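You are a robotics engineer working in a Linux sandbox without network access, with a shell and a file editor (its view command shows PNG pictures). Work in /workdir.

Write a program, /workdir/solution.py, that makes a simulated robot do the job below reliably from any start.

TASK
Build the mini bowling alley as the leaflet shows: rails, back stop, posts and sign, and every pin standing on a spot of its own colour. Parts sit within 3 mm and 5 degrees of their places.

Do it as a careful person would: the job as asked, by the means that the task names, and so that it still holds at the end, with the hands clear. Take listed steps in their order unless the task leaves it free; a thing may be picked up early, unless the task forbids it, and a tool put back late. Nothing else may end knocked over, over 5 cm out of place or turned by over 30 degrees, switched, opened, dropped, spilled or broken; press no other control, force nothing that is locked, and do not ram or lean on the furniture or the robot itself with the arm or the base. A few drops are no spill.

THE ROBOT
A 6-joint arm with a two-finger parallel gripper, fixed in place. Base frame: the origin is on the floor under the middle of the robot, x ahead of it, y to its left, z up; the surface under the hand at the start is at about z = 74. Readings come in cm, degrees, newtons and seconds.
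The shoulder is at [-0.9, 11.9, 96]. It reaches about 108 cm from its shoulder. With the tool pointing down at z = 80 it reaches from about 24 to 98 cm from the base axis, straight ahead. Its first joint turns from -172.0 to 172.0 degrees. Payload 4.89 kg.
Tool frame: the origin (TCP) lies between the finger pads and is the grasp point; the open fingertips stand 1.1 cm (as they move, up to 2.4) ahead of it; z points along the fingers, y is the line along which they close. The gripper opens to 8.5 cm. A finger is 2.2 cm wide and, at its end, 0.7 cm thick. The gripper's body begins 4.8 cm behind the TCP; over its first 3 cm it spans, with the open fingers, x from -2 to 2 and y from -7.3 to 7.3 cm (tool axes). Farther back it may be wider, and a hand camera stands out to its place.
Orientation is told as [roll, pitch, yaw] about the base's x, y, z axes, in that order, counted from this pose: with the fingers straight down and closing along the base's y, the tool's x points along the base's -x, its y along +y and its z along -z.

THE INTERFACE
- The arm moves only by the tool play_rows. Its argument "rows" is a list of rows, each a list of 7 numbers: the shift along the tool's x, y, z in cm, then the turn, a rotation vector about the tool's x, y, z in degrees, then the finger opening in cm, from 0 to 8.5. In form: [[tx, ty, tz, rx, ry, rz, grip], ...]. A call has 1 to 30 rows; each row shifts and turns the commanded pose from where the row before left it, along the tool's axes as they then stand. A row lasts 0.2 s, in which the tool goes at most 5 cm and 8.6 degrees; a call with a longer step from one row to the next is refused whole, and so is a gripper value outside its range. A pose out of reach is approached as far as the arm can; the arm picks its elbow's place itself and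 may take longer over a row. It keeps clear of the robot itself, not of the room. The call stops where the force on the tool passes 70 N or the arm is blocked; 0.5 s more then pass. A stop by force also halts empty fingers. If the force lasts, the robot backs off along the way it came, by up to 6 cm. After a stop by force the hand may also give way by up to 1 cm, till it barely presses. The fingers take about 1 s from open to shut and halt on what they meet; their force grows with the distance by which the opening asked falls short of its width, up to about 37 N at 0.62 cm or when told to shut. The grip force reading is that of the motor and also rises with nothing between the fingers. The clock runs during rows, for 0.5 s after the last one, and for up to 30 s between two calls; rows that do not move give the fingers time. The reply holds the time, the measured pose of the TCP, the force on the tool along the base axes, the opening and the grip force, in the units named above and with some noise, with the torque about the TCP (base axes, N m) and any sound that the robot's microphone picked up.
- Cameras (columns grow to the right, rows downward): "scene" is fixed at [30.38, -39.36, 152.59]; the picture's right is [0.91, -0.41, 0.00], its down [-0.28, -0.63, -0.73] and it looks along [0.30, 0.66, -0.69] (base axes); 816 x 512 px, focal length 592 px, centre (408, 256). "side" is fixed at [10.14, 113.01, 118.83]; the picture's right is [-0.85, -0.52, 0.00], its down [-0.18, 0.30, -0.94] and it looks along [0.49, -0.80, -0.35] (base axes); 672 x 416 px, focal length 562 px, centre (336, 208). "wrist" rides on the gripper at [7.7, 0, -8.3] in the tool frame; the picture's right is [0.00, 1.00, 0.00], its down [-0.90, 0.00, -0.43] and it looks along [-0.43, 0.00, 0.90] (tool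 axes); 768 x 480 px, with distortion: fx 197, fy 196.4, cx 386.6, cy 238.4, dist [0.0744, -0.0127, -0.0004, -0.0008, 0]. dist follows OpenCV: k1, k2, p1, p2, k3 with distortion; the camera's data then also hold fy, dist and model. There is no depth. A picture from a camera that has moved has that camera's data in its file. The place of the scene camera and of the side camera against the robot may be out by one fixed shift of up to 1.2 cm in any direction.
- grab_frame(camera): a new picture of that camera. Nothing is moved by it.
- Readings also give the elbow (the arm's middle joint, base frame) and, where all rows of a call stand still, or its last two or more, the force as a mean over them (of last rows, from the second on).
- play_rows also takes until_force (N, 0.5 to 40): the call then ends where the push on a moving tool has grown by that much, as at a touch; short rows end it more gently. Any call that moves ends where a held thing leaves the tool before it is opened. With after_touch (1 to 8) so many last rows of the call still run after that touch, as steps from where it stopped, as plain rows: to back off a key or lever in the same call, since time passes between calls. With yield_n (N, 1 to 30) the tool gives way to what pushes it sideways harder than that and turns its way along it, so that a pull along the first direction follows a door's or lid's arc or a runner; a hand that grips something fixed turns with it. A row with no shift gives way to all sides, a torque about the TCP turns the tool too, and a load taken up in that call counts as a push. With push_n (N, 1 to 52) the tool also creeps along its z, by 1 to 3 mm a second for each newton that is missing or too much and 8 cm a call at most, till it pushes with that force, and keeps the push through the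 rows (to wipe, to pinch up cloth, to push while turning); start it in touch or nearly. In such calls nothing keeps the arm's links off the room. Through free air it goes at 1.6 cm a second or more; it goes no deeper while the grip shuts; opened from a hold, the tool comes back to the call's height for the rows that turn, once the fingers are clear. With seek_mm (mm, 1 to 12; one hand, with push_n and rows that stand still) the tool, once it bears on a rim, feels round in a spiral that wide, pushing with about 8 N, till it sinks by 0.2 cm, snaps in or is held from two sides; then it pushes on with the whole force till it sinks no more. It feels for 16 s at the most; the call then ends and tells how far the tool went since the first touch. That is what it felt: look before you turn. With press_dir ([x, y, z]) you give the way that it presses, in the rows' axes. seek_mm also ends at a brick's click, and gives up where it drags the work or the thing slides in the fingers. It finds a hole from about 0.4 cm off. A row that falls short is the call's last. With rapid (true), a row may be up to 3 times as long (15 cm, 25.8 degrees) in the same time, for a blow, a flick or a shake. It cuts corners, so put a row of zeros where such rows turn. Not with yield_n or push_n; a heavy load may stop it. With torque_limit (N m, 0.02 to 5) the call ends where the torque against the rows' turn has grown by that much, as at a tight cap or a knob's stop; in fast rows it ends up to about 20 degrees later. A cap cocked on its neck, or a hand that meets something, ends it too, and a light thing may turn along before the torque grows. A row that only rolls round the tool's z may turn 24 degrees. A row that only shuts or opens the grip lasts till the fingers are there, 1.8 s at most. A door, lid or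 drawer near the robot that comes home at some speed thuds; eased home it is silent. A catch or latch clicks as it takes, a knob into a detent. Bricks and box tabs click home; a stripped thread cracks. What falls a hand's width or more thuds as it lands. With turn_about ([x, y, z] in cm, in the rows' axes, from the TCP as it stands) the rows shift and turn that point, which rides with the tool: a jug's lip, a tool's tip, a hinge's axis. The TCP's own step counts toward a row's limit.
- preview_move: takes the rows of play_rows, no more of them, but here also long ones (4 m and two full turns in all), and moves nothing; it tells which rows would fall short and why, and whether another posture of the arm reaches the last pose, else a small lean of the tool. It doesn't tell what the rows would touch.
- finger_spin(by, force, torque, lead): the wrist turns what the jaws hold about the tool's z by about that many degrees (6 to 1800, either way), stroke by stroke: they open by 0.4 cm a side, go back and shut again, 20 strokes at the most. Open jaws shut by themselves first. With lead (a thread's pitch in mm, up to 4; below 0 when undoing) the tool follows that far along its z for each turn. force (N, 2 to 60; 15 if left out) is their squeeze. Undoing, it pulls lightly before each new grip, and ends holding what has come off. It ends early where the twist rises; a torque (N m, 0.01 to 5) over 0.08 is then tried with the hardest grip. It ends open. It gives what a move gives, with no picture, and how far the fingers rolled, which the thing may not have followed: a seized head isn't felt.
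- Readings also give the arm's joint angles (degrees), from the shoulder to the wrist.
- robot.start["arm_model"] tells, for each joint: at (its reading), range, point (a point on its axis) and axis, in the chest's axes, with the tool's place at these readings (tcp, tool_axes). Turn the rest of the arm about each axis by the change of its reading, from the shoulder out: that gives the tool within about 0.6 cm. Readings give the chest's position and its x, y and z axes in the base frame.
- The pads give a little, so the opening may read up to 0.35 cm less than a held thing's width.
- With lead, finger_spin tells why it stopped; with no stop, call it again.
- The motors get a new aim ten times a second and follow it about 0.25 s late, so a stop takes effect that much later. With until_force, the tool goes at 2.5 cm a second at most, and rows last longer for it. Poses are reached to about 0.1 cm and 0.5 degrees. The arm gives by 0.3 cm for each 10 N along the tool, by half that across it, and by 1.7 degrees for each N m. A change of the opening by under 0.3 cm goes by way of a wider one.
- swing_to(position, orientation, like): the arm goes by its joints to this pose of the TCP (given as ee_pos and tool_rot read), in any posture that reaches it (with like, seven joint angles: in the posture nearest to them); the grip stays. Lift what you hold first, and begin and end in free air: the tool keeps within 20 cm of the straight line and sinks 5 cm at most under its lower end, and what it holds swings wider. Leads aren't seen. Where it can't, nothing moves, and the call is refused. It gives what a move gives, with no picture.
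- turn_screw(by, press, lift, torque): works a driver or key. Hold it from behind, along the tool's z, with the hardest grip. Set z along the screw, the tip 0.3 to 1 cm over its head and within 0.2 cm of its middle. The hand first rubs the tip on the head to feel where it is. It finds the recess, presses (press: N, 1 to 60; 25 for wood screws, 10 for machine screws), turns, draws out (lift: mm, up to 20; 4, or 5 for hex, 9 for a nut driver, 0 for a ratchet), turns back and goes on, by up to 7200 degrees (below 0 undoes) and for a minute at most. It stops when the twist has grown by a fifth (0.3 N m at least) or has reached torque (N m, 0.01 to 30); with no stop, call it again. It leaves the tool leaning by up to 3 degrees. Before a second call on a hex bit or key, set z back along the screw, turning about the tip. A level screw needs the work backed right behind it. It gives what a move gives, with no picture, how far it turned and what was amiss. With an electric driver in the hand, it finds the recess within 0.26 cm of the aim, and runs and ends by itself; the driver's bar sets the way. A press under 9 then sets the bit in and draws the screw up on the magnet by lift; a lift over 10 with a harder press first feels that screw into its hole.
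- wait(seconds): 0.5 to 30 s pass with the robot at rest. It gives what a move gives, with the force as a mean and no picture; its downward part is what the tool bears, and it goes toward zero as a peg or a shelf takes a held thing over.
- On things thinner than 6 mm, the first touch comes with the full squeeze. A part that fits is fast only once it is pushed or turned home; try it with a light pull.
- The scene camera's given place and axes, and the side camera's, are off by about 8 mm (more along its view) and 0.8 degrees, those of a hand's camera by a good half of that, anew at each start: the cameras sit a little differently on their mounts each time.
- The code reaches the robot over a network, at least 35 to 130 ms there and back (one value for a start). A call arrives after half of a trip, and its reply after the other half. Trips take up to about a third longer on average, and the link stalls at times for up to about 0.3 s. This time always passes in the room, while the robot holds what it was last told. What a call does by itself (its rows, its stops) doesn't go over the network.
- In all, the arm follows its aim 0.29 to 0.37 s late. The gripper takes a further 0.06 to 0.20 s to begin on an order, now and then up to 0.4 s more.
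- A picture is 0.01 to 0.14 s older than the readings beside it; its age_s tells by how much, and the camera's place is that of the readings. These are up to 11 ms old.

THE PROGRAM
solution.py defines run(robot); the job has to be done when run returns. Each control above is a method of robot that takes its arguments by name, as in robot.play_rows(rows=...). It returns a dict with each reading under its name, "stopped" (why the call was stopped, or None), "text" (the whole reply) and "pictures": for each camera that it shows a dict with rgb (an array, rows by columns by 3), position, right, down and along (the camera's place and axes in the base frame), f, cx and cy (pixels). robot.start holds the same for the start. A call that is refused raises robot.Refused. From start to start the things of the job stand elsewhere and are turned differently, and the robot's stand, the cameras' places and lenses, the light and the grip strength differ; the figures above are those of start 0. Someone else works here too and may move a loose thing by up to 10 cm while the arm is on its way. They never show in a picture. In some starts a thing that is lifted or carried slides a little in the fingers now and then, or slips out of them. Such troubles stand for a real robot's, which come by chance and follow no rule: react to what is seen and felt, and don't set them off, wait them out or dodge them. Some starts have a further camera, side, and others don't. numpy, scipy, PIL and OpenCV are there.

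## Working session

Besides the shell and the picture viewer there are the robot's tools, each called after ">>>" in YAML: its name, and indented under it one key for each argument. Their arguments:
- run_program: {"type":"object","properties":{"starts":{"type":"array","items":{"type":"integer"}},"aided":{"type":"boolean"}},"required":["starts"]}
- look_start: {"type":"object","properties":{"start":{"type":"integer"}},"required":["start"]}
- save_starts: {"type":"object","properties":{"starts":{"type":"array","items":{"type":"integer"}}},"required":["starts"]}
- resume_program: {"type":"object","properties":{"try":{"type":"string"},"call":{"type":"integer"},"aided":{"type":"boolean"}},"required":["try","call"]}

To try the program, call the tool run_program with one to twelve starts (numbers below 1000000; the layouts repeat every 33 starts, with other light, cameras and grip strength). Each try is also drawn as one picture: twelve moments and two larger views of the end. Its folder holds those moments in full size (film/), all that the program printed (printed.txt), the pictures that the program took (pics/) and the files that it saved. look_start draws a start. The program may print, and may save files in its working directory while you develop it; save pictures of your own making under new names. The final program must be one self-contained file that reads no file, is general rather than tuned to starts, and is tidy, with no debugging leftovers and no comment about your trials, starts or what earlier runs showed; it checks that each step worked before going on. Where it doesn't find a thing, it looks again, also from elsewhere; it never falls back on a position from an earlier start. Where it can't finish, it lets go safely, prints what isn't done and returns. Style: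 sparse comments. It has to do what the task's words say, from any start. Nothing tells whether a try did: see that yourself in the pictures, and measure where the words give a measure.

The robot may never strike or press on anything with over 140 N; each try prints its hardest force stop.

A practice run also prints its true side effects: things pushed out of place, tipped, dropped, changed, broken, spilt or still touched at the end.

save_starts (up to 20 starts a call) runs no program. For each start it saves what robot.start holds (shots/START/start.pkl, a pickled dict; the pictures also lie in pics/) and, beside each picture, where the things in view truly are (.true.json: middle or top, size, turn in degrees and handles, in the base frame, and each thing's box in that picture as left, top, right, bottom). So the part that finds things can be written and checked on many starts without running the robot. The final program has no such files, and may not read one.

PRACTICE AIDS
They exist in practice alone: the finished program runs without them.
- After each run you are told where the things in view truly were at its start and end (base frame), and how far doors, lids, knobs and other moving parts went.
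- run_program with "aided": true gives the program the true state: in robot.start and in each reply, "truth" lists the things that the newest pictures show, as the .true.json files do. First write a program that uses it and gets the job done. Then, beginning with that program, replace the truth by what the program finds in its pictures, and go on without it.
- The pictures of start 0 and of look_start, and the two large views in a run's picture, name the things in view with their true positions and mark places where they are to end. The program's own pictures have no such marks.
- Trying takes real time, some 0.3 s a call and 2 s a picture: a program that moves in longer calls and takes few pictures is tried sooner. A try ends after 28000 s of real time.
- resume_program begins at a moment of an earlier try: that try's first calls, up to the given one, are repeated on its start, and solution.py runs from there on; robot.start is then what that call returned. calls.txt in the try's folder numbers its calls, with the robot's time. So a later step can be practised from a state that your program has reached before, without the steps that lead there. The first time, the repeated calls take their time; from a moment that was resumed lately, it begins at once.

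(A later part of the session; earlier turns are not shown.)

```bash
cd /workdir && cat p/10_base.py p/20_arm.py
```

```text
"""Builds the mini bowling alley: rails, back stop, posts, sign, then the pins from the rear row to the front.

Lengths are in cm and angles in degrees. The lane's frame lies in the middle of the board's face, with y toward the
foul line and z up.
"""
import itertools

import cv2
import numpy as np
from scipy.ndimage import uniform_filter1d
from scipy.optimize import least_squares
from scipy.spatial.transform import Rotation

X, Y, Z = np.eye(3)
TABLE, MAT = 74.0, 74.9
ROWS = ('blue', 'green', 'yellow', 'red')


class Trouble(Exception):
    """A step that could not be done."""


# ---------------------------------------------------------------- geometry

def unit(v):
    v = np.asarray(v, float)
    return v / np.maximum(np.linalg.norm(v, axis=-1, keepdims=True), 1e-9)


def norm(v):
    return np.linalg.norm(v, axis=-1)


def turn(rotvec):
    return Rotation.from_rotvec(np.array(rotvec, float), degrees=True).as_matrix()


def rotvec_of(R):
    return Rotation.from_matrix(R).as_rotvec(degrees=True)


def heading(angle):
    a = np.radians(angle)
    return np.stack([np.cos(a), np.sin(a), np.zeros_like(a)], -1)


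def bearing(v):
    return np.degrees(np.arctan2(v[..., 1], v[..., 0]))


def angle_between(a, b):
    return np.degrees(np.arccos(np.clip(unit(a) @ unit(b), -1, 1)))


def wrapped(angle):
    return (angle + 180) % 360 - 180


def axes(z, x):
    """The rotation with this z axis whose x axis is nearest to x."""
    z = unit(z)
    y = unit(np.cross(z, x))
    return np.stack([np.cross(y, z), y, z], -1)


def swing(a, b):
    """The shortest rotation vector that takes direction a to b."""
    return unit(np.cross(a, b)) * angle_between(a, b)


def grid(*ranges):
    return np.stack(np.meshgrid(*ranges, indexing='ij'), -1)


class Pose:
    def __init__(self, p=(0, 0, 0), R=np.eye(3)):
        self.p, self.R = np.array(p, float), np.array(R, float)
        self.x, self.y, self.z = self.R.T

    def __matmul__(self, other):
        return Pose(self.at(other.p), self.R @ other.R)

    def at(self, local):
        return self.p + np.asarray(local, float) @ self.R.T

    def local(self, world):
        return (np.asarray(world, float) - self.p) @ self.R

    def inverse(self):
        return Pose(-self.p @ self.R, self.R.T)

    def moved(self, shift):
        return Pose(self.p + shift, self.R)

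    def varied(self, v):
        return self @ Pose(v[:3], turn(v[3:6]))


# ---------------------------------------------------------------- pictures

class View:
    """A picture with its lens and its place."""

    def __init__(self, picture):
        self.rgb = picture['rgb'].astype(np.float32)
        R = np.array([picture['right'], picture['down'], picture['along']], float).T
        self.pose = Pose(picture['position'], Rotation.from_matrix(R).as_matrix())
        self.focal = np.array([picture['f'], picture.get('fy', picture['f'])], float)
        self.centre = np.array([picture['cx'], picture['cy']], float)
        self.dist = np.array(picture.get('dist', np.zeros(5)), float)
        self.clear = np.zeros(self.rgb.shape[:2], np.float32)
        self.clear[3:-3, 3:-3] = 1
        self.tool = None
        self._chroma, self._paints = None, {}

    def pixel(self, points):
        q = self.pose.local(points)
        depth = np.maximum(q[..., 2], 1e-2)
        x, y = q[..., 0] / depth, q[..., 1] / depth
        k1, k2, p1, p2, k3 = self.dist
        r2 = np.minimum(x * x + y * y, 5.0)
        gain = 1 + r2 * (k1 + r2 * (k2 + r2 * k3))
        xy = np.clip(x * y, -5, 5)
        return np.stack([x * gain + 2 * p1 * xy + p2 * (r2 + 2 * np.minimum(x * x, 5)),
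                         y * gain + 2 * p2 * xy + p1 * (r2 + 2 * np.minimum(y * y, 5))], -1) * self.focal + self.centre

    def ray(self, pixels):
        pixels = np.asarray(pixels, float)
        K = np.array([[self.focal[0], 0, self.centre[0]], [0, self.focal[1], self.centre[1]], [0, 0, 1]])
        flat = cv2.undistortPointsIter(pixels.reshape(-1, 1, 2), K, self.dist, None, None, (3, 30, 1e-7))
        flat = flat.reshape(pixels.shape)
        return unit(np.concatenate([flat, np.ones_like(flat[..., :1])], -1)) @ self.pose.R.T

    def sample(self, image, points):
        return sample(image, self.pixel(points))

    def sees(self, points):
        return self.sample(self.clear, points) > 0.99

    @property
    def chroma(self):
        """Log ratios of red and of blue to green, with the colour cast taken out."""
        if self._chroma is None:
            f = np.log(cv2.GaussianBlur(self.rgb, (0, 0), 0.7) + 4)
            c = f[..., [0, 2]] - f[..., [1]]
            pale = (self.clear > 0) & (f[..., 1] > 4.2) & (np.abs(c[..., 0] - c[..., 1] + 0.03) < 0.22) \
                & (np.abs(c).max(-1) < 0.3)
            self._chroma = c - (np.median(c[pale], 0) if pale.sum() > 500 else np.float32(0.07))
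        return self._chroma

    def strength(self, colour):
        """How strongly each pixel has this colour: about 1 on the paint itself, about 0 or less elsewhere."""
        u, v = self.chroma[..., 0], self.chroma[..., 1]
        if colour == 'red':
            return u - np.abs(v)
        if colour == 'yellow':
            return -v - 1.6 * np.abs(u - 0.1)
        if colour == 'green':
            return 1.5 * np.minimum(-u, -v)
        if colour == 'blue':
            return 1.5 * np.minimum(-u, v)
        if colour == 'teal':
            return -u - 2 * np.abs(v)
        return 2.5 * np.minimum(u, -v) - 2.5 * np.maximum(np.abs(u + v) - 0.3, 0)

    def paint(self, colour):
        if colour not in self._paints:
            self._paints[colour] = np.clip((self.strength(colour) - 0.25) / 0.3, 0, 1)
        return self._paints[colour]

    def open_to(self, colour):
        """Where neither the hand nor paint of another colour may hide a thing of this colour."""
        return self.clear * (1 - np.max([self.paint(other) for other in ROWS if other != colour], 0))

    def speckle(self):
        """Marks fine two-way texture, such as the flutes in a cardboard edge."""
        corners = np.sqrt(np.abs(cv2.cornerMinEigenVal(cv2.GaussianBlur(np.log(self.rgb[..., 0] + 12), (0, 0), 0.5), 5)))
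        floor = 2 * np.median(corners)
        return np.clip((corners - floor) / (floor + 0.03), 0, 1)

    def straight_map(self):
        """For each pixel of a picture without distortion, its place in this one."""
        rows, columns = self.clear.shape
        flat = (grid(np.arange(rows), np.arange(columns))[..., ::-1] - self.centre) / self.focal
        return self.pixel(self.pose.at(np.dstack([flat, np.ones((rows, columns))]))).astype(np.float32)


class Volume:
    """The mean, over the views that see it, of some picture's value at each cell over a patch of the table."""
    CELL = 0.4

    def __init__(self, views, value, frame, size, weight=lambda view: view.clear):
        self.frame = frame.moved(-frame.R @ [size[0] / 2, size[1] / 2, 0] - frame.p[2] * Z)
        self.shape = tuple(int(side / self.CELL) for side in size)
        straight = views[0].straight_map()
        self.images = [(view, cv2.remap(np.dstack([value(view) * weight(view), weight(view)]), straight, None,
                                        cv2.INTER_LINEAR)) for view in views]
        self.levels, self.quorum = {}, min(2.5, 0.7 * len(views))

    def level(self, z):
        key = int(round(z / self.CELL))
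        if key not in self.levels:
            total = np.zeros(self.shape + (2,), np.float32)
            for view, image in self.images:
                H = view.pose.R.T @ np.c_[self.frame.y * self.CELL, self.frame.x * self.CELL,
                                          self.frame.at(key * self.CELL * Z) - view.pose.p]
                if view.pose.p[2] > z + 3:
                    H[:2] = H[:2] * view.focal[:, None] + view.centre[:, None] * H[2]
                    total += cv2.warpPerspective(image, H, self.shape[::-1], flags=cv2.INTER_LINEAR | cv2.WARP_INVERSE_MAP)
            self.levels[key] = total[..., 0] / np.maximum(total[..., 1], self.quorum)
        return self.levels[key]

    def search(self, points, weights, angles, heights, least, apart=2.0):
        """Yields (score, pose) where the weighted points of a model score at least `least`, the best first."""
        pad = int(norm(points[:, :2]).max() / self.CELL) + 2
        poses = [Pose(height * Z, turn(angle * Z)) for height in heights for angle in angles]
        padded, best, which = {}, np.full(self.shape, -1, np.float32), np.zeros(self.shape, int)
        for index, pose in enumerate(poses):
            score = np.zeros(self.shape, np.float32)
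            for (i, j, k), weight in zip(np.round(pose.at(points) / self.CELL).astype(int) + [pad, pad, 0], weights):
                if k not in padded:
                    padded[k] = np.pad(self.level(k * self.CELL), pad)
                score = cv2.scaleAdd(padded[k][i:i + self.shape[0], j:j + self.shape[1]], float(weight), score)
            which[score > best] = index
            best = np.maximum(best, score)
        while best.max() >= least:
            cell = peak(best)
            pose = poses[which[cell]].moved(np.r_[cell, 0] * self.CELL)
            yield float(best[cell]), self.frame @ pose
            for x, y, _ in np.round(pose.at(np.r_[points[weights > 0], [[0, 0, 0]]]) / self.CELL).astype(int):
                cv2.circle(best, (int(y), int(x)), int(apart / self.CELL), -1, -1)


def sample(image, pixels):
    flat = np.clip(pixels, -1e4, 1e4).reshape(-1, 2).astype(np.float32)
    padded = np.zeros(((len(flat) // 1024 + 1) * 1024, 2), np.float32)
    padded[:len(flat)] = flat
    values = cv2.remap(image, padded.reshape(-1, 1024, 2), None, cv2.INTER_LINEAR)
    return values.reshape(-1, *image.shape[2:])[:len(flat)].reshape(pixels.shape[:-1] + image.shape[2:])


def disc(radius):
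    r = int(np.ceil(radius))
    return (norm(grid(np.arange(-r, r + 1), np.arange(-r, r + 1))) <= radius).astype(np.float32)


def shifted(image, by):
    """The image as seen from cells that lie `by` farther on."""
    return cv2.warpAffine(image, np.float32([[1, 0, -by[1]], [0, 1, -by[0]]]), image.shape[1::-1])


def peak(scores):
    return np.unravel_index(np.argmax(scores), scores.shape)


def robust_solve(design, target, scale, prior, start):
    """Least squares that shrugs off outliers; `prior` is how far each unknown, begun at `start`, may stray."""
    weight = np.ones(len(target))
    for spread in scale * np.array([4, 2, 1, 1]):
        A = np.r_[design * weight[:, None] / scale, np.diag(1 / np.asarray(prior, float))]
        v = np.linalg.lstsq(A, np.r_[target * weight / scale, -np.asarray(start) / prior], rcond=None)[0]
        weight = 1 / np.sqrt(1 + ((design @ v - target) / spread) ** 2)
    return v, np.abs(design @ v - target)


def meet(origins, rays):
    """The point nearest to these rays, and its distance from each."""
    across = np.eye(3) - rays[:, :, None] * rays[:, None, :]
    point = np.linalg.lstsq(across.sum(0), np.einsum('nij,nj->i', across, origins), rcond=None)[0]
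    return point, norm(np.cross(point - origins, rays))


def find_circle(view, centre, radius, span):
    """The middle of a level disc near `centre`, at the same height, or None."""
    ring = heading(np.arange(0, 360, 7.5))
    radii = np.linspace(radius - span, radius + span, 31)
    design = np.c_[ring[:, :2], np.ones(len(ring))]
    centre = np.array(centre, float)
    for _ in range(3):
        points = centre + ring[:, None] * radii[:, None]
        if not view.sees(points).all():
            return None
        colours = view.sample(view.rgb, points)
        inner, outer = np.median(colours[:, :4].mean(1), 0), colours[:, -4:].mean(1, keepdims=True)
        contrast = norm(inner - outer)
        inside = np.clip(((colours - outer) * (inner - outer)).sum(-1) / (contrast ** 2 + 1), -0.1, 1.1)
        edge = radii[0] + (inside.sum(1) - 0.5) * (radii[1] - radii[0])
        weight = usable = (contrast[:, 0] > 18).astype(float)
        for _ in range(5):
            fit = np.linalg.lstsq(design * weight[:, None], edge * weight, rcond=None)[0]
            miss = np.abs(design @ fit - edge)
            weight = usable / np.sqrt(1 + (miss / 0.03) ** 2)
        centre[:2] += fit[:2]
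    return centre if np.mean(usable * (miss < 0.07)) > 0.7 and abs(fit[2] - radius) < 0.1 else None


# ---------------------------------------------------------------- the arm

FINGER_BALLS = 22
PAD = np.array([0, 0, 1.0])


def fingertip(opening):
    """How far the fingertips stand ahead of the TCP."""
    return np.interp(opening, [0, 2, 4, 6, 7.5, 8.5], [2.4, 2.4, 2.25, 1.9, 1.5, 1.1])


def hand_balls(opening):
    """The hand as balls (x, y, z, radius) in the tool's frame; the fingers come first."""
    half, tip = opening / 2, fingertip(opening)
    balls = []
    for side in (-1, 1):
        balls += [(x, side * (half + 0.35), tip - 0.35, 0.35) for x in (-0.75, 0, 0.75)]
        balls += [(x, side * (half + 0.55), tip - z, 0.55) for x in (-0.6, 0.6) for z in (1.1, 1.9, 2.7, 3.5)]
    for side in (-1, 1):
        balls += [(x, side * (half + 1.9), tip - z, 1.15) for x in (-0.6, 0.6) for z in (4.6, 5.9)]
        balls += [(x, side * y, z, 1.5) for x in (-0.5, 0.5) for y in (2.6, 4.8 + half / 4) for z in (-6.0, -7.8)]
    balls += [(0, y, -6.8, 2.0) for y in (-1.5, 1.5)]
    balls += [(0, 0, z, 4.2) for z in (-11, -14, -17, -20)]
    balls += [(x, y, -8.6, 1.9) for x in (5.2, 7.8) for y in (-1.2, 1.2)]
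    balls += [(-4.3, y, -8.4, 1.8) for y in (-1, 1)]
    return np.array(balls, float)


class Kinematics:
    """Closed-form reach of the six-joint arm, with its sizes taken from the arm's model."""

    def __init__(self, start):
        model = start['arm_model']
        chest = Pose(start['chest position'], np.array(start['chest axes']).T)
        base, shoulder, _, elbow, wrist, _, flange = chest.at(model['point'])
        side, down = np.array(model['axis'])[[1, 6]] @ chest.R.T
        tcp = chest.at(model['tcp'])
        self.base = np.r_[base[:2], shoulder[2]]
        self.length = (tcp - wrist) @ down
        centre = tcp - self.length * down
        self.lateral = (centre - base) @ side
        self.link = norm(np.cross(centre - wrist, side))
        upper, lower = norm(np.cross(elbow - shoulder, side)), norm(np.cross(wrist - elbow, side))
        self.span = 25.0, upper + lower - 1.0
        self.roll_zero = 0.0
        self.roll_zero = model['at'][6] - self.solve(tcp, chest.R @ np.array(model['tool_axes']).T)[2]
        self.roll_limit = model['range'][6][1] - 4

    def solve(self, p, R):
        """Reach to spare, the first and the last joint's angles, and the two wrist housings' places."""
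        z, y = R[..., 2], R[..., 1]
        centre = p - self.length * z
        out = centre - self.base
        first = bearing(out) - np.degrees(np.arcsin(np.minimum(self.lateral / norm(out[..., :2]), 1)))
        side = heading(first + 90)
        link = unit(np.cross(z, side))
        housing = centre - self.link * link
        stretch = norm(np.cross(housing - self.base, side))
        spare = np.minimum(self.span[1] - stretch, stretch - self.span[0])
        spare = np.minimum(spare, 40 * (0.88 - np.abs((z * side).sum(-1))))
        roll = np.degrees(np.arctan2((y * link).sum(-1), (y * np.cross(link, z)).sum(-1)))
        return spare, first, wrapped(roll + self.roll_zero), np.stack([centre, housing, housing - 9 * side], -2)

    def spare(self, p, R):
        spare, _, roll, _ = self.solve(p, R)
        return np.minimum(spare, (self.roll_limit - np.abs(roll)) / 2)

    def between(self, a, b, count):
        """Poses from a to b, turning the way that keeps the last joint within its range."""
        lean = swing(a.z, b.z)
        twist = rotvec_of((turn(lean) @ a.R).T @ b.R)[2]
        (_, first_a, roll_a, _), (_, first_b, roll_b, _) = self.solve(a.p, a.R), self.solve(b.p, b.R)
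        twist += 360 * np.round((roll_b - roll_a - wrapped(first_b - first_a) - twist) / 360)
        t = np.linspace(0, 1, count + 1)[1:, None]
        return a.p + t * (b.p - a.p), turn(t * lean) @ a.R @ turn(t * twist * Z), norm(lean) + abs(twist)


class Arm:
    def __init__(self, robot):
        self.robot = robot
        self.kin = Kinematics(robot.start)
        self.read(robot.start)
        self.aim, self.checks, self.grip = self.pose, 1, min(self.opening, 8.5)
        self.mount = self.pose.inverse() @ View(robot.start['pictures']['wrist']).pose

    def read(self, reply):
        R = Rotation.from_euler('xyz', reply['tool_rot'], degrees=True).as_matrix() @ np.diag([-1.0, 1.0, -1.0])
        self.pose = Pose(reply['ee_pos'], R)
        self.opening, self.force = reply['opening'], np.array(reply['ft_force'])
        self.stopped = reply.get('stopped')

    def play(self, rows, **options):
        rows = [[*map(float, row), float(self.grip)] for row in rows]
        self.read(self.robot.play_rows(rows=rows, **options))

    def move(self, *goals, step=3.0, force=None):
        """Goes straight through these poses. Returns False where a touch or a stop ended the move."""
        rows, at = [], self.aim
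        for goal in goals:
            sweep = self.kin.between(at, goal, 1)[2]
            count = int(max(norm(goal.p - at.p) / step, sweep / min(7.0, 4 * step))) + 1
            for p, R in zip(*self.kin.between(at, goal, count)[:2]):
                rows.append((np.r_[at.local(p), rotvec_of(at.R.T @ R)], Pose(p, R)))
                at = rows[-1][1]
            rows += [] if force else [(np.zeros(6), at)]
        for i in range(0, len(rows), 30):
            part = rows[i:i + 30]
            self.play([row for row, _ in part], **({'until_force': force} if force else {}))
            if self.stopped:
                self.aim = self.stop_place([self.aim] + [pose for _, pose in part]) if force else self.pose
                self.checks = min(self.checks, 3 if force else 0)
                return False
            self.aim = part[-1][1]
        if not force:
            self.settle_aim()
        return True

    def stop_place(self, way):
        places = []
        for a, b in zip(way, way[1:]):
            along = unit(b.p - a.p)
            places.append(a.moved(along * np.clip((self.pose.p - a.p) @ along, -0.5, norm(b.p - a.p))))
        return min(places, key=lambda place: norm(place.p - self.pose.p))

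    def settle_aim(self):
        """Draws the pose taken for commanded toward the measured one, which scatters about it."""
        off = np.r_[self.aim.local(self.pose.p), rotvec_of(self.aim.R.T @ self.pose.R)]
        self.checks = 1 if norm(off[:3]) > 0.45 or norm(off[3:]) > 1.0 else min(self.checks + 1, 6)
        self.aim = self.aim.varied(off / self.checks)

    def feel_for_gap(self, push, width):
        self.play(np.zeros((5, 6)), push_n=push, seek_mm=width)
        self.aim, self.checks = self.pose, 0

    def hand(self, opening):
        self.grip = opening
        self.play(np.zeros((1, 6)))

    def picture(self):
        view = View(self.robot.grab_frame(camera='wrist')['pictures']['wrist'])
        view.tool, view.pose = self.pose, self.pose @ self.mount
        half, tip = self.opening / 2, fingertip(self.opening)
        for side in (-1, 1):
            finger = [(x, side * (half + y), z) for x in (-1.4, 1.4) for y in (-0.3, 1.4) for z in (tip + 0.3, -2)]
            links = [(1.6, side * (half + y), z) for y in (-0.5, 3.6) for z in (tip - 3.6, tip - 5)]
            links += [(x, side * y, -6) for x in (-1, 2.4) for y in (0.5, 8)]
            palm = [(x, side * y, z) for x, z in ((-1, -4.6), (2.2, -4.6), (3, -9)) for y in (0, 8)]
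            for corners in (finger, links, palm):
                outline = cv2.convexHull(view.pixel(self.pose.at(corners)).astype(np.int32))
                cv2.fillConvexPoly(view.clear, outline, 0)
        return view
```

```bash
cd /workdir && cat p/30_lane.py p/40_parts.py
```

```text
# ---------------------------------------------------------------- the lane

SPOTS = np.array([(4.5 * (i - (3 - row) / 2), -12.88 + 3.897 * row, 0) for row in range(4) for i in range(4 - row)])
SPOT_COLOURS = [ROWS[row] for row in range(4) for _ in range(4 - row)]
SPOT_RADIUS = 1.65
LANE_RISE = 2.3
GROOVE_X, GROOVE_MIDDLE, GROOVE_DEPTH = 9.8, 0.8, 0.9
HOLE_X, HOLE_Y, HOLE_DEPTH = 7.0, -20.0, 3.0
SLOT_Y = -16.75
LANE_BOXES = (((-11, -22, -2), (11, 22, 0)), ((-9, -21.3, 0), (9, -18.7, HOLE_DEPTH)))
SIGN_HEIGHT, SLEEVE_DEPTH, CAP_RADIUS = 5.45, 5.3, 0.75


def search_lane(view, middle, reach, cell):
    """The best match of the spots' pattern in a picture, as (score from 0 to 1, the lane's pose)."""
    steps = np.arange(-reach, reach, cell)
    points = grid(middle[0] + steps, middle[1] + steps, [middle[2]])[:, :, 0]
    pixels = view.pixel(points)
    inner = disc(1.2 / cell)
    outer = disc(2.7 / cell)
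    gap = disc(2.0 / cell)
    outer -= np.pad(gap, (len(outer) - len(gap)) // 2)
    maps = {}
    for colour in ROWS:
        paint = sample(view.paint(colour) * view.clear, pixels)
        maps[colour] = np.maximum(cv2.filter2D(paint, -1, inner / inner.sum()) - 1.5 * cv2.filter2D(paint, -1, outer / outer.sum()), 0)
    hub, best = SPOTS.mean(0), (0.0, None)
    for angle in np.arange(0, 360, 8 * cell):
        R = turn(angle * Z)
        score = sum(shifted(maps[colour], R @ (spot - hub) / cell) for spot, colour in zip(SPOTS, SPOT_COLOURS))
        if score.max() / len(SPOTS) > best[0]:
            best = score.max() / len(SPOTS), Pose(points[peak(score)] - R @ hub, R)
    return best


def spot_pixels(view, lane):
    """The indices and the pixels of the spots that show whole."""
    found = [(i, find_circle(view, spot, SPOT_RADIUS, 0.5)) for i, spot in enumerate(lane.at(SPOTS))]
    found = [(i, centre) for i, centre in found if centre is not None
             and view.sample(view.paint(SPOT_COLOURS[i]), centre) > 0.5]
    return [i for i, _ in found], view.pixel(np.reshape([centre for _, centre in found], (-1, 3)))


def calibrate(views, lanes, mount):
    """Fits the camera's place on the hand and the lane's pose to the spots in several views."""
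    lane = lanes[0]
    for _ in range(2):
        seen = [spot_pixels(view, guess) for view, guess in zip(views, lanes)]

        def misses(v):
            spots = lane.varied(np.r_[v[6:9], 0, 0, v[9]]).at(SPOTS)
            for view in views:
                view.pose = view.tool @ mount.varied(v[:6])
            return np.concatenate([(view.pixel(spots[which]) - pixels).ravel()
                                   for view, (which, pixels) in zip(views, seen)] + [0.1 * v[:6]])

        fit = least_squares(misses, np.zeros(10), loss='soft_l1', f_scale=0.3)
        error = np.sqrt(np.mean(misses(fit.x) ** 2))
        mount, lane = mount.varied(fit.x[:6]), lane.varied(np.r_[fit.x[6:9], 0, 0, fit.x[9]])
        lanes = [lane] * len(views)
    good = sum(len(which) >= 6 for which, _ in seen) >= 4 and error < 0.6
    return (mount, lane) if good else None


def track_lane(views, lane):
    """The lane's pose after a small shift on the table, or None where too few spots show."""
    for _ in range(2):
        seen = [(view, *spot_pixels(view, lane)) for view in views]
        if len({i for _, which, _ in seen for i in which}) < 5:
            return None

        def misses(v):
            spots = lane.varied([v[0], v[1], 0, 0, 0, v[2]]).at(SPOTS)
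            return np.concatenate([(view.pixel(spots[which]) - pixels).ravel() for view, which, pixels in seen])

        v = least_squares(misses, np.zeros(3), loss='soft_l1', f_scale=0.3).x
        lane = lane.varied([v[0], v[1], 0, 0, 0, v[2]])
    return lane


# ---------------------------------------------------------------- the parts

class Solid:
    """A box, rounded by a radius, that the hand keeps clear of."""

    def __init__(self, pose, low, high, radius=0.0):
        low, high = np.array(low, float), np.array(high, float)
        self.pose, self.half, self.radius = pose @ Pose((low + high) / 2), (high - low) / 2, radius

    def distance(self, points):
        q = np.abs(self.pose.local(points)) - self.half
        return norm(np.maximum(q, 0)) + np.minimum(q.max(-1), 0) - self.radius


def nudge(pose, pivot, v):
    """The pose shifted by v[:3] and turned by v[3:6] about `pivot`, all in its own axes."""
    return pose @ Pose(pivot + v[:3], turn(v[3:6])) @ Pose(-pivot)


def motion_rows(points, normals, pivot):
    """How far points move along their normals with each part of a nudge."""
    return np.c_[normals, np.radians(np.cross(points - pivot, normals))]


class Rod:
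    """A turned part. Its frame lies in the middle of its foot, with z along its axis."""

    def __init__(self, name, colour, outline, grip_at, proof, stripes=(-1, -1)):
        self.name, self.colour, self.grip_at, self.proof, self.stripes = name, colour, grip_at, proof, stripes
        self.outline = np.array(outline, float)
        held = self.width(grip_at)
        self.gauge, self.opening = (held - 0.35, held + 0.4), held + 1.8
        self.length, self.radius = self.outline[-1, 1], self.outline[:, 0].max()
        edges = np.diff(self.outline, axis=0)
        slopes = bearing(edges) - 90
        rings = []
        for start, edge, slope, after in zip(self.outline, edges, slopes, np.r_[slopes[1:], 90]):
            rings += [(*(start + t * edge), slope) for t in np.linspace(0, 1, int(norm(edge) / 0.3) + 2)]
            rings += [(*(start + edge), a) for a in np.arange(slope, after, 12)[1:]]
        r, h, slope = (column[:, None, None] for column in np.array(rings).T)
        around = heading(np.arange(0, 360, 7.5))
        self.skin = r * around + h * Z
        self.normals = np.cos(np.radians(slope)) * around + np.sin(np.radians(slope)) * Z

    def width(self, h):
        return 2 * np.interp(h, self.outline[1:-1, 1], self.outline[1:-1, 0])

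    def plain(self, h):
        return (h < self.stripes[0]) | (h > self.stripes[1])

    def grip(self, tilt):
        """The tool's pose in the part's frame, for a hand that leans this far from its axis."""
        R = turn(tilt * Y) @ axes(-Z, X)
        depth = max(1.6 * np.cos(np.radians(tilt)), 1.1)
        return Pose(self.grip_at * Z - (fingertip(0) - depth) * R[:, 2], R)

    def balls(self):
        h = np.linspace(0.6 * self.radius, self.length - 0.5, 9)
        return np.c_[0 * h, 0 * h, h, np.maximum(self.width(h), self.width(h + 1)) / 2]

    def solids(self, pose):
        body = self.outline[self.outline[:, 0] > 0.9 * self.radius, 1].max()
        top = self.width(self.length - 0.6) / 2
        return [Solid(pose, 0.5 * self.radius * Z, (body - 0.4) * Z, self.radius),
                Solid(pose, (body - 0.4) * Z, (self.length - 0.4) * Z, top + 0.05)]

    def edges(self, view, pose, span):
        """The outline's points in sight, their normals, how far out from them an edge shows, and if it is a clean one."""
        eye = pose.local(view.pose.p)
        facing = ((self.skin - eye) * self.normals).sum(-1) > 0
        rim = facing != np.roll(facing, 1, 1)
        rim[1:] |= facing[1:] != facing[:-1]
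        rim &= self.plain(self.skin[..., 2])
        points, normals = self.skin[rim], self.normals[rim]
        keep = np.unique(np.round(view.pixel(pose.at(points)) / 2) @ [1e4, 1], return_index=True)[1]
        points, rays = points[keep], unit(points[keep] - eye)
        normals = unit(normals[keep] - rays * (normals[keep] * rays).sum(-1, keepdims=True))
        sight = points + 0.3 * normals - eye
        h = np.linspace(0, self.length, 18)
        crossings = eye + sight[:, None] * ((h - eye[2]) / (sight[:, 2:] + 1e-9))[..., None]
        outermost = (norm(crossings[..., :2]) > self.width(h) / 2).all(1)
        points, normals = points[outermost], normals[outermost]
        t = np.arange(-min(span, 0.9 * self.radius), span + 0.01, 0.04)
        pixels = view.pixel(pose.at(points[:, None] + normals[:, None] * t[:, None]))
        paint = sample(view.paint(self.colour), pixels)
        rough = t[np.argmax(np.cumsum(paint - 0.5, 1), 1)]
        slope = (np.gradient(sample(view.rgb, pixels), axis=1) ** 2).sum(-1) + 1e-6
        slope *= np.exp(-((t - rough[:, None]) / 0.2) ** 2)
        inner = t < rough[:, None]
        clean = (inner.sum(1) > 2) & (rough < span - 0.1) & (np.abs(paint - inner).mean(1) < 0.2)
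        seen = sample(view.clear, pixels).min(1) > 0.99
        return points[seen], normals[seen], (slope @ t / slope.sum(1))[seen], clean[seen]

    def all_edges(self, views, pose, span):
        return [np.concatenate(column) for column in zip(*(self.edges(view, pose, span) for view in views))]

    def fit(self, views, pose, prior, pivot=None, spans=(0.9, 0.6, 0.45)):
        """The pose near this one that best matches the outline in these views, and what share of it they confirm."""
        pivot = self.length / 2 * Z if pivot is None else pivot
        total = np.zeros(7)
        for span in spans:
            points, normals, offsets, clean = self.all_edges(views, pose, span)
            if clean.sum() < 12:
                return pose, 0.0
            design = np.c_[motion_rows(points, normals, pivot), np.ones(len(offsets))][clean]
            v, miss = robust_solve(design, offsets[clean], 0.05, np.r_[prior, 1e-3, 0.02], total)
            pose, total[:6] = nudge(pose, pivot, v), total[:6] + v[:6]
        return pose, np.sum(miss < 0.12) / len(clean)

    def locate_held(self, view, pose, pivot):
        """The pose in the fingers, in which the part may have slid down or turned about the pads, or None."""
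        down, best = pose.R.T @ -Z, (None, self.proof)
        for slide, pitch in itertools.product((0, 0.8, 1.6, 2.4), (0, 8, -8, 18, -18)):
            guess = nudge(pose, pivot, np.r_[slide * down, pitch * Y])
            fitted = self.fit([view], guess, (0.15, 0.08, 0.5, 0.7, 4), pivot)
            best = max(best, fitted, key=lambda fit: fit[1])
            if best[1] > 0.55:
                break
        return best[0]

    def cover(self, view, pose):
        """What share of the part's inside shows its colour, or None where too little of it is in sight."""
        h = np.linspace(0.7, self.length - 0.5, 14)
        h = h[self.plain(h), None]
        across = unit(np.cross(pose.z, pose.p - view.pose.p))
        points = np.concatenate([pose.p + h * pose.z + side * 0.3 * self.width(h) * across for side in (-1, 0, 1)])
        free = view.sample(view.open_to(self.colour), points) > 0.7
        return np.mean(view.sample(view.paint(self.colour), points[free]) > 0.5) if free.mean() > 0.35 else None

    def search(self, volume, lying, floors, least):
        h = np.linspace(0.8, self.length - 0.7, 9)
        h = h[self.plain(h) & (lying or h > self.length - 8)]
        if lying:
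            model = Pose((-self.length / 2, 0, self.radius), axes(X, Z))
            ring, angles = np.array([Y, -Y]), np.arange(0, 360, 10)
        else:
            model, ring, angles = Pose(), heading(np.arange(0, 360, 60)), [0]
        around = (h[:, None] * Z + ring[:, None] * (self.width(h)[:, None] / 2 + 0.9)).reshape(-1, 3)
        beyond = np.array([self.length + 1.0, -1.0][:1 + lying])[:, None] * Z
        points = model.at(np.r_[h[:, None] * Z, around, beyond])
        weights = np.r_[np.full(len(h), 1 / len(h)), np.full(len(around), -0.5 / len(around)), np.full(len(beyond), -0.1)]
        return [(score, pose @ model) for score, pose in
                itertools.islice(volume.search(points, weights, angles, floors, least, apart=1.7), 12)]


class Panel:
    """A cardboard part. Its frame lies in the middle of its lower edge, with x along it and z up."""
    FLUTE = 0.765

    gauge, opening = (0.12, 0.8), 2.0

    def __init__(self, name, top_line, travel, push, slack, grip_at=0.0, thickness=0.3):
        self.name, self.top_line, self.grip_at, self.thickness = name, np.array(top_line, float), grip_at, thickness
        self.half, self.travel, self.push, self.slack = self.top_line[-1, 0], travel, push, slack

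    def top(self, s, w=0.0):
        s, w = np.broadcast_arrays(s, w)
        return np.stack([s, w, np.interp(s, *self.top_line.T)], -1)

    def balls(self):
        top = self.top(np.linspace(-self.half, self.half, int(self.half) + 2))
        return np.c_[np.r_[top, top * [1, 1, 0] + 0.3 * Z], np.full(2 * len(top), self.thickness / 2 + 0.15)]

    def solids(self, pose):
        spans = zip(self.top_line, self.top_line[1:])
        return [Solid(pose, (a[0], 0, 0), (b[0], 0, max(a[1], b[1])), self.thickness / 2) for a, b in spans]

    def search(self, speckle, least):
        on = self.top(np.linspace(0.5 - self.half, self.half - 0.5, 16))
        beside = np.r_[on[::3] + 1.6 * Y, on[1::3] - 1.6 * Y]
        beyond = self.top(np.outer([-1, 1], self.half + np.array([0.9, 1.8])).ravel())
        weights = np.r_[np.full(16, 1 / 16), np.full(len(beside), -0.7 / len(beside)), np.full(4, -1 / 16)]
        angles = np.arange(0, 180 if self.top_line[0, 1] == self.top_line[-1, 1] else 360, 36 / self.half)
        return speckle.search(np.r_[on, beside, beyond], weights, angles, TABLE + np.arange(0, 2.5, 0.4), least)

    def sightings(self, view, pose, span):
        """Places along the top edge, and how far across from them the flutes show."""
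        s = np.arange(0.3 - self.half, self.half - 0.3, self.FLUTE / 8)
        w = np.arange(-span - 0.3, span + 0.31, 0.05)
        pixels = view.pixel(pose.at(self.top(s[:, None], w)))
        light = np.sqrt(sample(view.rgb, pixels)[..., 0] + 8)
        seen = cv2.erode(sample(view.clear, pixels).min(1)[:, None], np.ones((9, 1))) > 0.99
        ripple = (light - cv2.blur(light, (1, 8))) * seen * np.exp(-2j * np.pi * s / self.FLUTE)[:, None]
        found = []
        for i in range(0, len(s) - 32, 12):
            window = np.hanning(34)[1:-1] * seen[i:i + 32, 0]
            energy = np.abs(window @ ripple[i:i + 32] / 16) ** 2
            middle = np.argmax(np.convolve(energy, np.ones(7), 'same'))
            near = np.abs(w - w[middle]) < 0.33
            if window.sum() > 14 and abs(w[middle]) <= span and energy[near].mean() > 0.002 + 3 * np.median(energy[~near]):
                found.append((s[i + 16], energy[near] @ w[near] / energy[near].sum()))
        return np.reshape(found, (-1, 2)).T

    def line_up(self, view, pose, spans):
        """The pose moved across and turned to match the top edge in a view from straight over it, or None."""
        for span in spans:
            s, w = self.sightings(view, pose, span)
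            if len(s) < 4:
                return None
            v, miss = robust_solve(np.c_[np.ones(len(s)), np.radians(s)], w, 0.05, (2, 10), (0, 0))
            pose = pose.varied([0, v[0], 0, 0, 0, v[1]])
        return pose if np.median(miss) < 0.08 else None

    def end_shown(self, view, pose, end, span):
        """The point, on the line of the top edge, at which one of its ends shows, or None."""
        t = np.arange(-span - 1, span + 0.6, 0.04)
        beside = self.thickness / 2 + 0.25
        points = pose.at(self.top(end * (self.half + t[:, None]), np.array([-beside, beside, -0.1, 0, 0.1])))
        seen = view.sees(points).all(1)
        if not seen[t < 0.4].all():
            return None
        colours = np.sqrt(view.sample(view.rgb, points[seen]) + 8)
        unlike = norm(colours[:, 2:, None] - colours[:, None, :2]).min(2).mean(1)
        for _ in range(2):
            last = np.argmax(np.cumsum(unlike - 0.45 * np.median(unlike[:25] if _ == 0 else unlike[max(last - 20, 0):last + 1])))
        return points[last, 3] if 10 < last < len(unlike) - 6 else None

    def locate(self, view, pose):
        """The level pose that matches the top edge and its ends in a view from straight over it, or None."""
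        pose = Pose(pose.p, axes(Z, pose.x))
        for across, along in (((1.0, 0.5), 2.0), ((0.5,), 0.7)):
            pose = self.line_up(view, pose, across)
            ends = [self.end_shown(view, pose, end, along) for end in (-1, 1)] if pose else [None]
            if any(end is None for end in ends):
                return None
            normals = np.cross(pose.local(ends) - pose.local(view.pose.p), Y)
            gaps = pose.local(ends) - self.top(np.array([-self.half, self.half]))
            x, z = np.linalg.solve(normals[:, [0, 2]], (normals * gaps).sum(1))
            pose = pose.moved(x * pose.x + z * Z)
        return pose

    def locate_held(self, view, pose, pivot, first):
        """The pose in the fingers, or None. `first` is the view and the pose from when the part was gripped."""
        s = np.arange(-self.half, self.half, self.FLUTE / 8)
        lined = self.line_up(*first, (0.4,)) or first[1]
        edge = first[1].local(lined.at(self.top(s[:, None], np.array([-0.08, 0.08]))))
        edge = edge[first[0].sees(first[1].at(edge)).all(1)]
        edge = edge[np.abs(edge[:, 0, 0] - first[1].local(first[0].pose.p)[0] - 0) < 6]

        def flutes(view, points):
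            light = np.sqrt(view.sample(view.rgb, points)[..., 0] + 8)
            pattern = light[..., 0] - light[..., 1]
            return pattern - uniform_filter1d(pattern, 8)

        pattern = flutes(first[0], first[1].at(edge))

        def best_of(options):
            shifts, turns = options[:, None, None, :3], turn(options[:, 3:] * Y)
            points = pose.at(np.einsum('nij,swj->nswi', turns, edge - pivot) + pivot + shifts)
            seen = view.sees(points).all(-1)
            found = flutes(view, points) * seen
            likeness = found @ pattern / np.sqrt((found ** 2).sum(1) * (seen @ pattern ** 2) + 1e-6) * (seen.mean(1) > 0.5)
            merit = likeness - 0.004 * np.abs(options[:, 3]) - 0.15 * np.abs(options[:, 0])
            return options[np.argmax(merit)], likeness[np.argmax(merit)]

        v, likeness = best_of(grid([0], [-0.05, 0, 0.05], [0], [0]).reshape(-1, 4))
        if likeness < 0.9:
            v, likeness = best_of(grid(np.arange(-0.3, 0.31, 0.1), [v[1]], np.arange(-3, 1.2, 0.1), np.arange(-12, 12.1, 1)).reshape(-1, 4))
            steps = np.arange(-2, 3)
            for fineness in (1, 0.5):
                v, likeness = best_of(v + fineness * grid(0.04 * steps, 0.03 * steps, 0.05 * steps, 0.4 * steps).reshape(-1, 4))
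        self.last = v, likeness
        return nudge(pose, pivot, np.r_[v[0], 0, v[2], 0, v[3], 0]) if likeness > 0.55 else None


PIN_OUTLINE = [(0, 0), (1.3, 0), (1.43, 0.15), (1.48, 4.0), (1.42, 4.6), (1.27, 5.2), (1.03, 5.85), (0.82, 6.4),
               (0.74, 6.85), (0.74, 7.25), (0.9, 7.27), (0.9, 8.4), (0.82, 8.5), (0, 8.5)]
PINS = {colour: Rod(colour + ' pin', colour, PIN_OUTLINE, grip_at=7.9, proof=0.35, stripes=(2.3, 4.3)) for colour in ROWS}
POST = Rod('post', 'wood', [(0, 0), (0.4, 0), (0.5, 0.15), (0.5, 13.35), (0.4, 13.5), (0, 13.5)], grip_at=10.8, proof=0.2)
RAIL = Panel('rail', [(-19.2, 6.1), (-6.7, 6.1), (2.9, 3.1), (19.2, 3.1)], GROOVE_DEPTH, 5, (0.4, 0.35, 0.3), grip_at=-5.0)
BACK_STOP = Panel('back stop', [(-11.4, 8.2), (11.4, 8.2)], 6.1, 14, (0.18, 0.5, 0.3))
SIGN = Panel('sign', [(-7.8, 5.45), (7.8, 5.45)], SLEEVE_DEPTH, 5, (0.4, 0.4, 0.4), thickness=1.6)
```

```bash
cd /workdir && cat p/50_find.py p/60_room.py
```

```text
# ---------------------------------------------------------------- finding things

class Thing:
    def __init__(self, kind, pose):
        self.kind, self.pose, self.place = kind, pose, None
        self.moves, self.rechecked = 0, False

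    @property
    def balls(self):
        balls = self.kind.balls()
        return np.c_[self.pose.at(balls[:, :3]), balls[:, 3]]

    @property
    def middle(self):
        return self.balls[:, :3].mean(0)

    @property
    def upright(self):
        return self.pose.z[2] > 0.9

    @property
    def floor(self):
        return self.pose.p[2] if self.upright else self.pose.at(2 * Z)[2] - self.kind.radius

    def touches(self, other):
        if norm(self.pose.p - other.pose.p) > 30:
            return False
        balls = self.balls
        return min((solid.distance(balls[:, :3]) - balls[:, 3]).min() for solid in other.kind.solids(other.pose)) < 0.3

    def overlaps(self, other):
        return min(solid.distance(self.balls[:, :3]).min() for solid in other.kind.solids(other.pose)) < 0.2


def nearest_views(views, point, count=6):
    near = [view for view in views if view.sees(point) and norm(view.pose.p - point) < 50]
    return sorted(near, key=lambda view: norm(view.pose.p - point))[:count]


def fit_at_rest(views, thing, leeway=0.05):
    """A rod refitted as it stands or lies on its floor, and what share of its outline the views confirm."""
    views = nearest_views(views, thing.middle)
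    if not views:
        return thing.pose, 0.0
    if thing.upright:
        return thing.kind.fit(views, thing.pose, (2, 2, leeway, 5 * leeway, 5 * leeway))
    return thing.kind.fit(views, Pose(thing.pose.p, axes(thing.pose.z, Z)), (leeway, 2, 2, 20, 10 * leeway))


def has_gone(views, thing):
    covers = [thing.kind.cover(view, thing.pose) for view in nearest_views(views, thing.middle)]
    covers = [cover for cover in covers if cover is not None]
    return bool(covers) and np.percentile(covers, 70) < 0.45


def off_the_spots(view, lane, colour):
    weight = view.open_to(colour)
    for spot in lane.at(SPOTS[np.array(SPOT_COLOURS) == colour]):
        rim = spot + (SPOT_RADIUS + 0.1) * heading(np.arange(0, 360, 20))
        if view.pose.local(rim)[:, 2].min() > 2:
            cv2.fillConvexPoly(weight, np.round(view.pixel(rim)).astype(np.int32), 0)
    return weight


def search_rods(views, lane, frame, size, kind, count, others):
    """Up to `count` rods of a kind, standing or lying in a patch of the table, apart from these other things."""
    floors = [TABLE, MAT, lane.p[2]]
    volume = Volume(views, lambda view: view.paint(kind.colour), frame, size, lambda view: off_the_spots(view, lane, kind.colour))
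    guesses = kind.search(volume, False, floors, 0.4) + kind.search(volume, True, floors, 0.45)
    rivals = []
    for _, guess in sorted(guesses, key=lambda guess: -guess[0]):
        rough = Thing(kind, guess)
        if sum(support > 0.6 for support, _ in rivals) >= 4 * count \
                or any(rough.overlaps(thing) for support, thing in rivals if support > 0.6):
            continue
        poses = [guess] if rough.upright else [guess, guess @ Pose(kind.length * Z, turn(180 * X))]
        for pose, floor in itertools.product(poses, floors):
            thing = Thing(kind, pose.moved((floor - rough.floor) * Z))
            if len(nearest_views(views, thing.middle)) > 1 and abs(floor - rough.floor) < 1.5:
                thing.pose, support = fit_at_rest(views, thing)
                rivals.append((support, thing))
    found = []
    for support, thing in sorted(rivals, key=lambda rival: -rival[0]):
        if len(found) < count and support > 0.36 and not has_gone(views, thing) \
                and not any(thing.overlaps(other) for other in found + others):
            loose, better = fit_at_rest(views, thing, leeway=0.5)
            found.append(Thing(kind, loose if better > support + 0.08 else thing.pose))
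    return found


def update_pins(views, lane, frame, size, things):
    """The things, with their pins refitted, dropped where they have gone, and added to from a patch of the table."""
    sure, doubtful = [], []
    for thing in things:
        if thing.kind in PINS.values() and len(nearest_views(views, thing.middle)) > 1:
            pose, support = fit_at_rest(views, thing)
            if support < 0.4:
                doubtful += [] if has_gone(views, thing) else [thing]
                continue
            thing.pose = pose
        sure.append(thing)
    for colour, kind in PINS.items():
        lacking = SPOT_COLOURS.count(colour) - sum(thing.kind is kind for thing in sure)
        if lacking:
            found = search_rods(views, lane, frame, size, kind, lacking, sure)
            found += [thing for thing in doubtful if thing.kind is kind and not any(map(thing.overlaps, found))]
            sure += found[:lacking]
    return sure


def find_posts(views, lane, frame, size, count, others):
    volume = Volume(views, lambda view: view.paint('wood'), frame, size)
    found = []
    for _, pose in POST.search(volume, False, [MAT, lane.p[2]], 0.55):
        if len(found) < count and not any(map(Thing(POST, pose).overlaps, found + others)):
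            found.append(Thing(POST, pose))
    return found


def find_panels(speckle, kind, count, others):
    found = []
    for _, pose in itertools.islice(kind.search(speckle, 0.45), 8):
        thing = Thing(kind, pose)
        gaps = [solid.distance(thing.balls[:, :3]) for other in found + others for solid in other.kind.solids(other.pose)]
        if len(found) < count and (not gaps or np.mean(np.min(gaps, 0) < 1.5) < 0.4):
            found.append(thing)
    return found


def find_sign(views, frame, size):
    volume = Volume(views, lambda view: view.paint('teal'), frame, size)
    face = grid(np.linspace(-5.5, 5.5, 6), [0], [0.5, 1.2, 4.0, 4.7]).reshape(-1, 3)
    points = np.r_[face, face[::2] + 2 * Y, face[1::2] - 2 * Y]
    weights = np.r_[np.full(24, 1 / 24), np.full(24, -0.3 / 24)]
    for _, pose in volume.search(points, weights, np.arange(0, 180, 4), [TABLE, MAT], 0.1):
        return [Thing(SIGN, pose)]
    return []


def sign_by_caps(view, pose):
    """The sign's pose set by its sleeves' caps, or None."""
    for slack in (0.0, -0.6, 0.6):
        caps = [find_circle(view, pose.at([x + slack, 0, SIGN_HEIGHT]), CAP_RADIUS, 0.5) for x in (-HOLE_X, HOLE_X)]
        if caps[0] is not None and caps[1] is not None and abs(norm(caps[1] - caps[0]) - 2 * HOLE_X) < 0.3:
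            along = unit(caps[1] - caps[0])
            R = axes(Z - along * along[2], along)
            return Pose((caps[0] + caps[1]) / 2 - SIGN_HEIGHT * R[:, 2], R)


def surface_points(views):
    """Points in space from the features that neighbouring views share."""
    sift, features, points = cv2.SIFT_create(500), [], []
    for view in views:
        grey = cv2.cvtColor(view.rgb, cv2.COLOR_RGB2GRAY).astype(np.uint8)
        keys, looks = sift.detectAndCompute(grey, (view.clear * 255).astype(np.uint8))
        if len(keys) > 5:
            features.append((view.pose.p, view.ray([key.pt for key in keys]), looks))
    for (a, rays_a, looks_a), (b, rays_b, looks_b) in itertools.combinations(features, 2):
        for best, second in cv2.BFMatcher().knnMatch(looks_a, looks_b, k=2) if norm(a - b) < 24 else []:
            rays = np.array([rays_a[best.queryIdx], rays_b[best.trainIdx]])
            if best.distance < 0.8 * second.distance and angle_between(*rays) > 8:
                point, miss = meet(np.array([a, b]), rays)
                if miss[0] < 0.08 and (point - a) @ rays[0] > 5:
                    points.append(point)
    return np.reshape(points, (-1, 3))


def find_leaflet(views):
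    """The leaflet's frame (x along its foot, y into it, z up its face) and its half width, or None."""
    points = surface_points(views)
    points = points[(points[:, 2] > TABLE + 8) & (points[:, 2] < TABLE + 30)]
    if len(points) < 30:
        return None
    trios = points[np.random.default_rng(0).integers(len(points), size=(400, 3))]
    normals = unit(np.cross(trios[:, 1] - trios[:, 0], trios[:, 2] - trios[:, 0]))
    near = np.abs(((points - trios[:, :1]) * normals[:, None]).sum(-1)) < 0.4
    face = points[near[np.argmax(near.sum(1) * (np.abs(normals[:, 2]) < 0.8) * (norm(normals) > 0.5))]]
    if len(face) < 30:
        return None
    normal = np.linalg.svd(face - face.mean(0), full_matrices=False)[2][2]
    normal *= np.sign(normal @ (face.mean(0) - views[0].pose.p))
    along = unit(np.cross(normal, Z))
    frame = Pose(face.mean(0), axes(np.cross(along, normal), along))
    low, high = np.percentile(frame.local(face)[:, 0], [1, 99])
    return frame @ Pose([(low + high) / 2, 0, (TABLE - frame.p[2]) / frame.z[2]]), (high - low) / 2 + 2


# ---------------------------------------------------------------- getting about

class Room:
    """Knows what stands on the table, and takes the hand about without touching it."""

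    def __init__(self, robot):
        self.arm = Arm(robot)
        self.kin = self.arm.kin
        self.lane, self.things, self.fixtures = None, [], []
        self.held = self.grip = None

    def fence_off(self, leaflet, half):
        """Keeps the hand off the leaflet, its stand, and the wall and the sill behind them."""
        level = Pose(leaflet.p, axes(Z, leaflet.x))
        self.fixtures = [Solid(leaflet, (-half, 0, 5), (half, 25, 40)), Solid(level, (-half - 5, 4, 0), (half + 5, 30, 4.5)),
                         Solid(level, (-200, 26, 0), (200, 99, 99)), Solid(level, (-200, 21, 28), (200, 99, 99))]

    def clearance(self, p, R, opening, floor, target=None):
        """The least gap, at each of these poses of the tool, between the hand with its load and all else.

        The fingers may touch the target, and they alone may come down to a floor below the mat.
        """
        balls = hand_balls(opening)
        if self.held:
            load = self.held.kind.balls()
            balls = np.r_[balls, np.c_[self.grip.local(load[:, :3]), load[:, 3]]]
        points = np.concatenate([p[..., None, :] + balls[:, :3] @ np.swapaxes(R, -1, -2), self.kin.solve(p, R)[3]], -2)
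        gaps = points[..., 2] - max(floor, MAT)
        gaps[..., :FINGER_BALLS] = points[..., :FINGER_BALLS, 2] - floor
        solids = [(solid, 0) for solid in self.fixtures]
        if self.lane:
            solids += [(Solid(self.lane, *box), 0) for box in LANE_BOXES]
        for thing in self.things:
            if thing is not self.held:
                solids += [(solid, FINGER_BALLS * (thing is target)) for solid in thing.kind.solids(thing.pose)]
        for solid, first in solids:
            if solid.distance(p).min() < 32:
                gaps[..., first:] = np.minimum(gaps[..., first:], solid.distance(points[..., first:, :]))
        return (gaps - np.r_[balls[:, 3], 6, 6, 6]).min(-1)

    def rate(self, tools, backs, opening, floor=MAT, target=None):
        """How much room the hand has on its straight way in to each pose, from `back` beside it; -inf out of reach."""
        p, R = np.array([tool.p for tool in tools]), np.array([tool.R for tool in tools])
        p = p[:, None] + np.reshape(backs, (-1, 1, 3)) * np.array([0, 0.12, 0.3, 0.6, 1])[:, None]
        R = np.broadcast_to(R[:, None], p.shape + (3,))
        rooms = np.full(len(p), -np.inf)
        within = self.kin.spare(p, R).min(1) > 0.3
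        if within.any():
            rooms[within] = self.clearance(p[within], R[within], opening, floor, target).min(1)
        return rooms

    def ways(self, start, goal):
        yield [goal]
        for pull, rise in itertools.product((0, 8, 18), (0, 5, 11, 20)):
            height = max(start.p[2], goal.p[2]) + rise
            yield [end.moved((height - end.p[2]) * Z - pull * self.outward(end.p)) for end in (start, goal)] + [goal]

    def outward(self, point):
        return unit((point - self.kin.base) * [1, 1, 0])

    def travel(self, goal):
        start, options = self.arm.aim, []
        opening = self.arm.opening if self.held else max(self.arm.opening, self.arm.grip)
        for way in self.ways(start, goal):
            legs = [self.kin.between(a, b, int(norm(b.p - a.p) / 1.5 + self.kin.between(a, b, 1)[2] / 5) + 1)
                    for a, b in zip([start] + way, way)]
            p, R = np.concatenate([[start.p]] + [leg[0] for leg in legs]), np.concatenate([[start.R]] + [leg[1] for leg in legs])
            if self.kin.spare(p, R)[1:].min() < -0.5:
                continue
            gaps = self.clearance(p, R, opening, TABLE + 5)
            wanted = np.minimum(gaps[0] + 0.08 * norm(p - start.p), gaps[-1] + 0.08 * norm(p - goal.p))
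            options.append(((gaps - np.minimum(wanted, 1.8)).min(), way))
            if options[-1][0] > -0.15:
                break
        shortfall, way = max(options, key=lambda option: option[0], default=(-np.inf, None))
        if shortfall < -1.2:
            raise Trouble('no free way for the hand')
        self.go(*way, step=3.0 if self.held else 4.5)

    def go(self, *goals, step=2.0):
        if not self.arm.move(*goals, step=step):
            raise Trouble(f'a move was stopped: {self.arm.stopped}')

    def station(self, eye, point, facings=np.arange(0, 360, 30), leans=(0, 20, 40), pulls=np.arange(0, 33, 3)):
        """A pose of the tool that puts the camera at or near `eye` with `point` in the open, or None."""
        mount, out = self.arm.mount, self.outward(eye)
        turns = [turn(lean * np.cross(out, Z)) @ axes(-Z, -heading(facing)) for lean in leans for facing in facings]
        for pull in pulls:
            tools = [Pose(eye - pull * out - R @ mount.p, R) for R in turns]
            sights = np.array([(tool @ mount).local(point) for tool in tools])
            across, down = sights[:, :2].T / np.maximum(sights[:, 2], 1e-3)
            fine = (np.abs(across) < 1) & (np.abs(down + 0.4) < 0.4) & (self.rate(tools, 0 * Z, self.arm.grip, TABLE + 5) > 1.5)
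            if fine.any():
                return min(itertools.compress(tools, fine),
                           key=lambda tool: self.kin.between(self.arm.aim, tool, 1)[2] + 4 * angle_between(tool.z, -Z))

    def pictures(self, sights, **options):
        """Views from as many of these (eye, point) pairs as can be reached."""
        views = []
        for eye, point in sights:
            tool = self.station(eye, point, **options)
            if tool:
                self.travel(tool)
                views.append(self.arm.picture())
        return views

    def look_round(self, point, count=4, height=24):
        first = bearing(self.arm.aim.p - point)
        return self.pictures([(point + 10 * heading(first + 360 * i / count) + height * Z, point) for i in range(count)])

    def follow_lane(self, views):
        """Takes up any shift of the board, which lies loose, with all that is built on it."""
        lane = track_lane(views, self.lane)
        if lane and (norm(lane.at(SPOTS) - self.lane.at(SPOTS)).max() > 0.08 or angle_between(lane.x, self.lane.x) > 0.3):
            for thing in self.things:
                if thing.place:
                    thing.pose = lane @ self.lane.inverse() @ thing.pose
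            self.lane = lane
```

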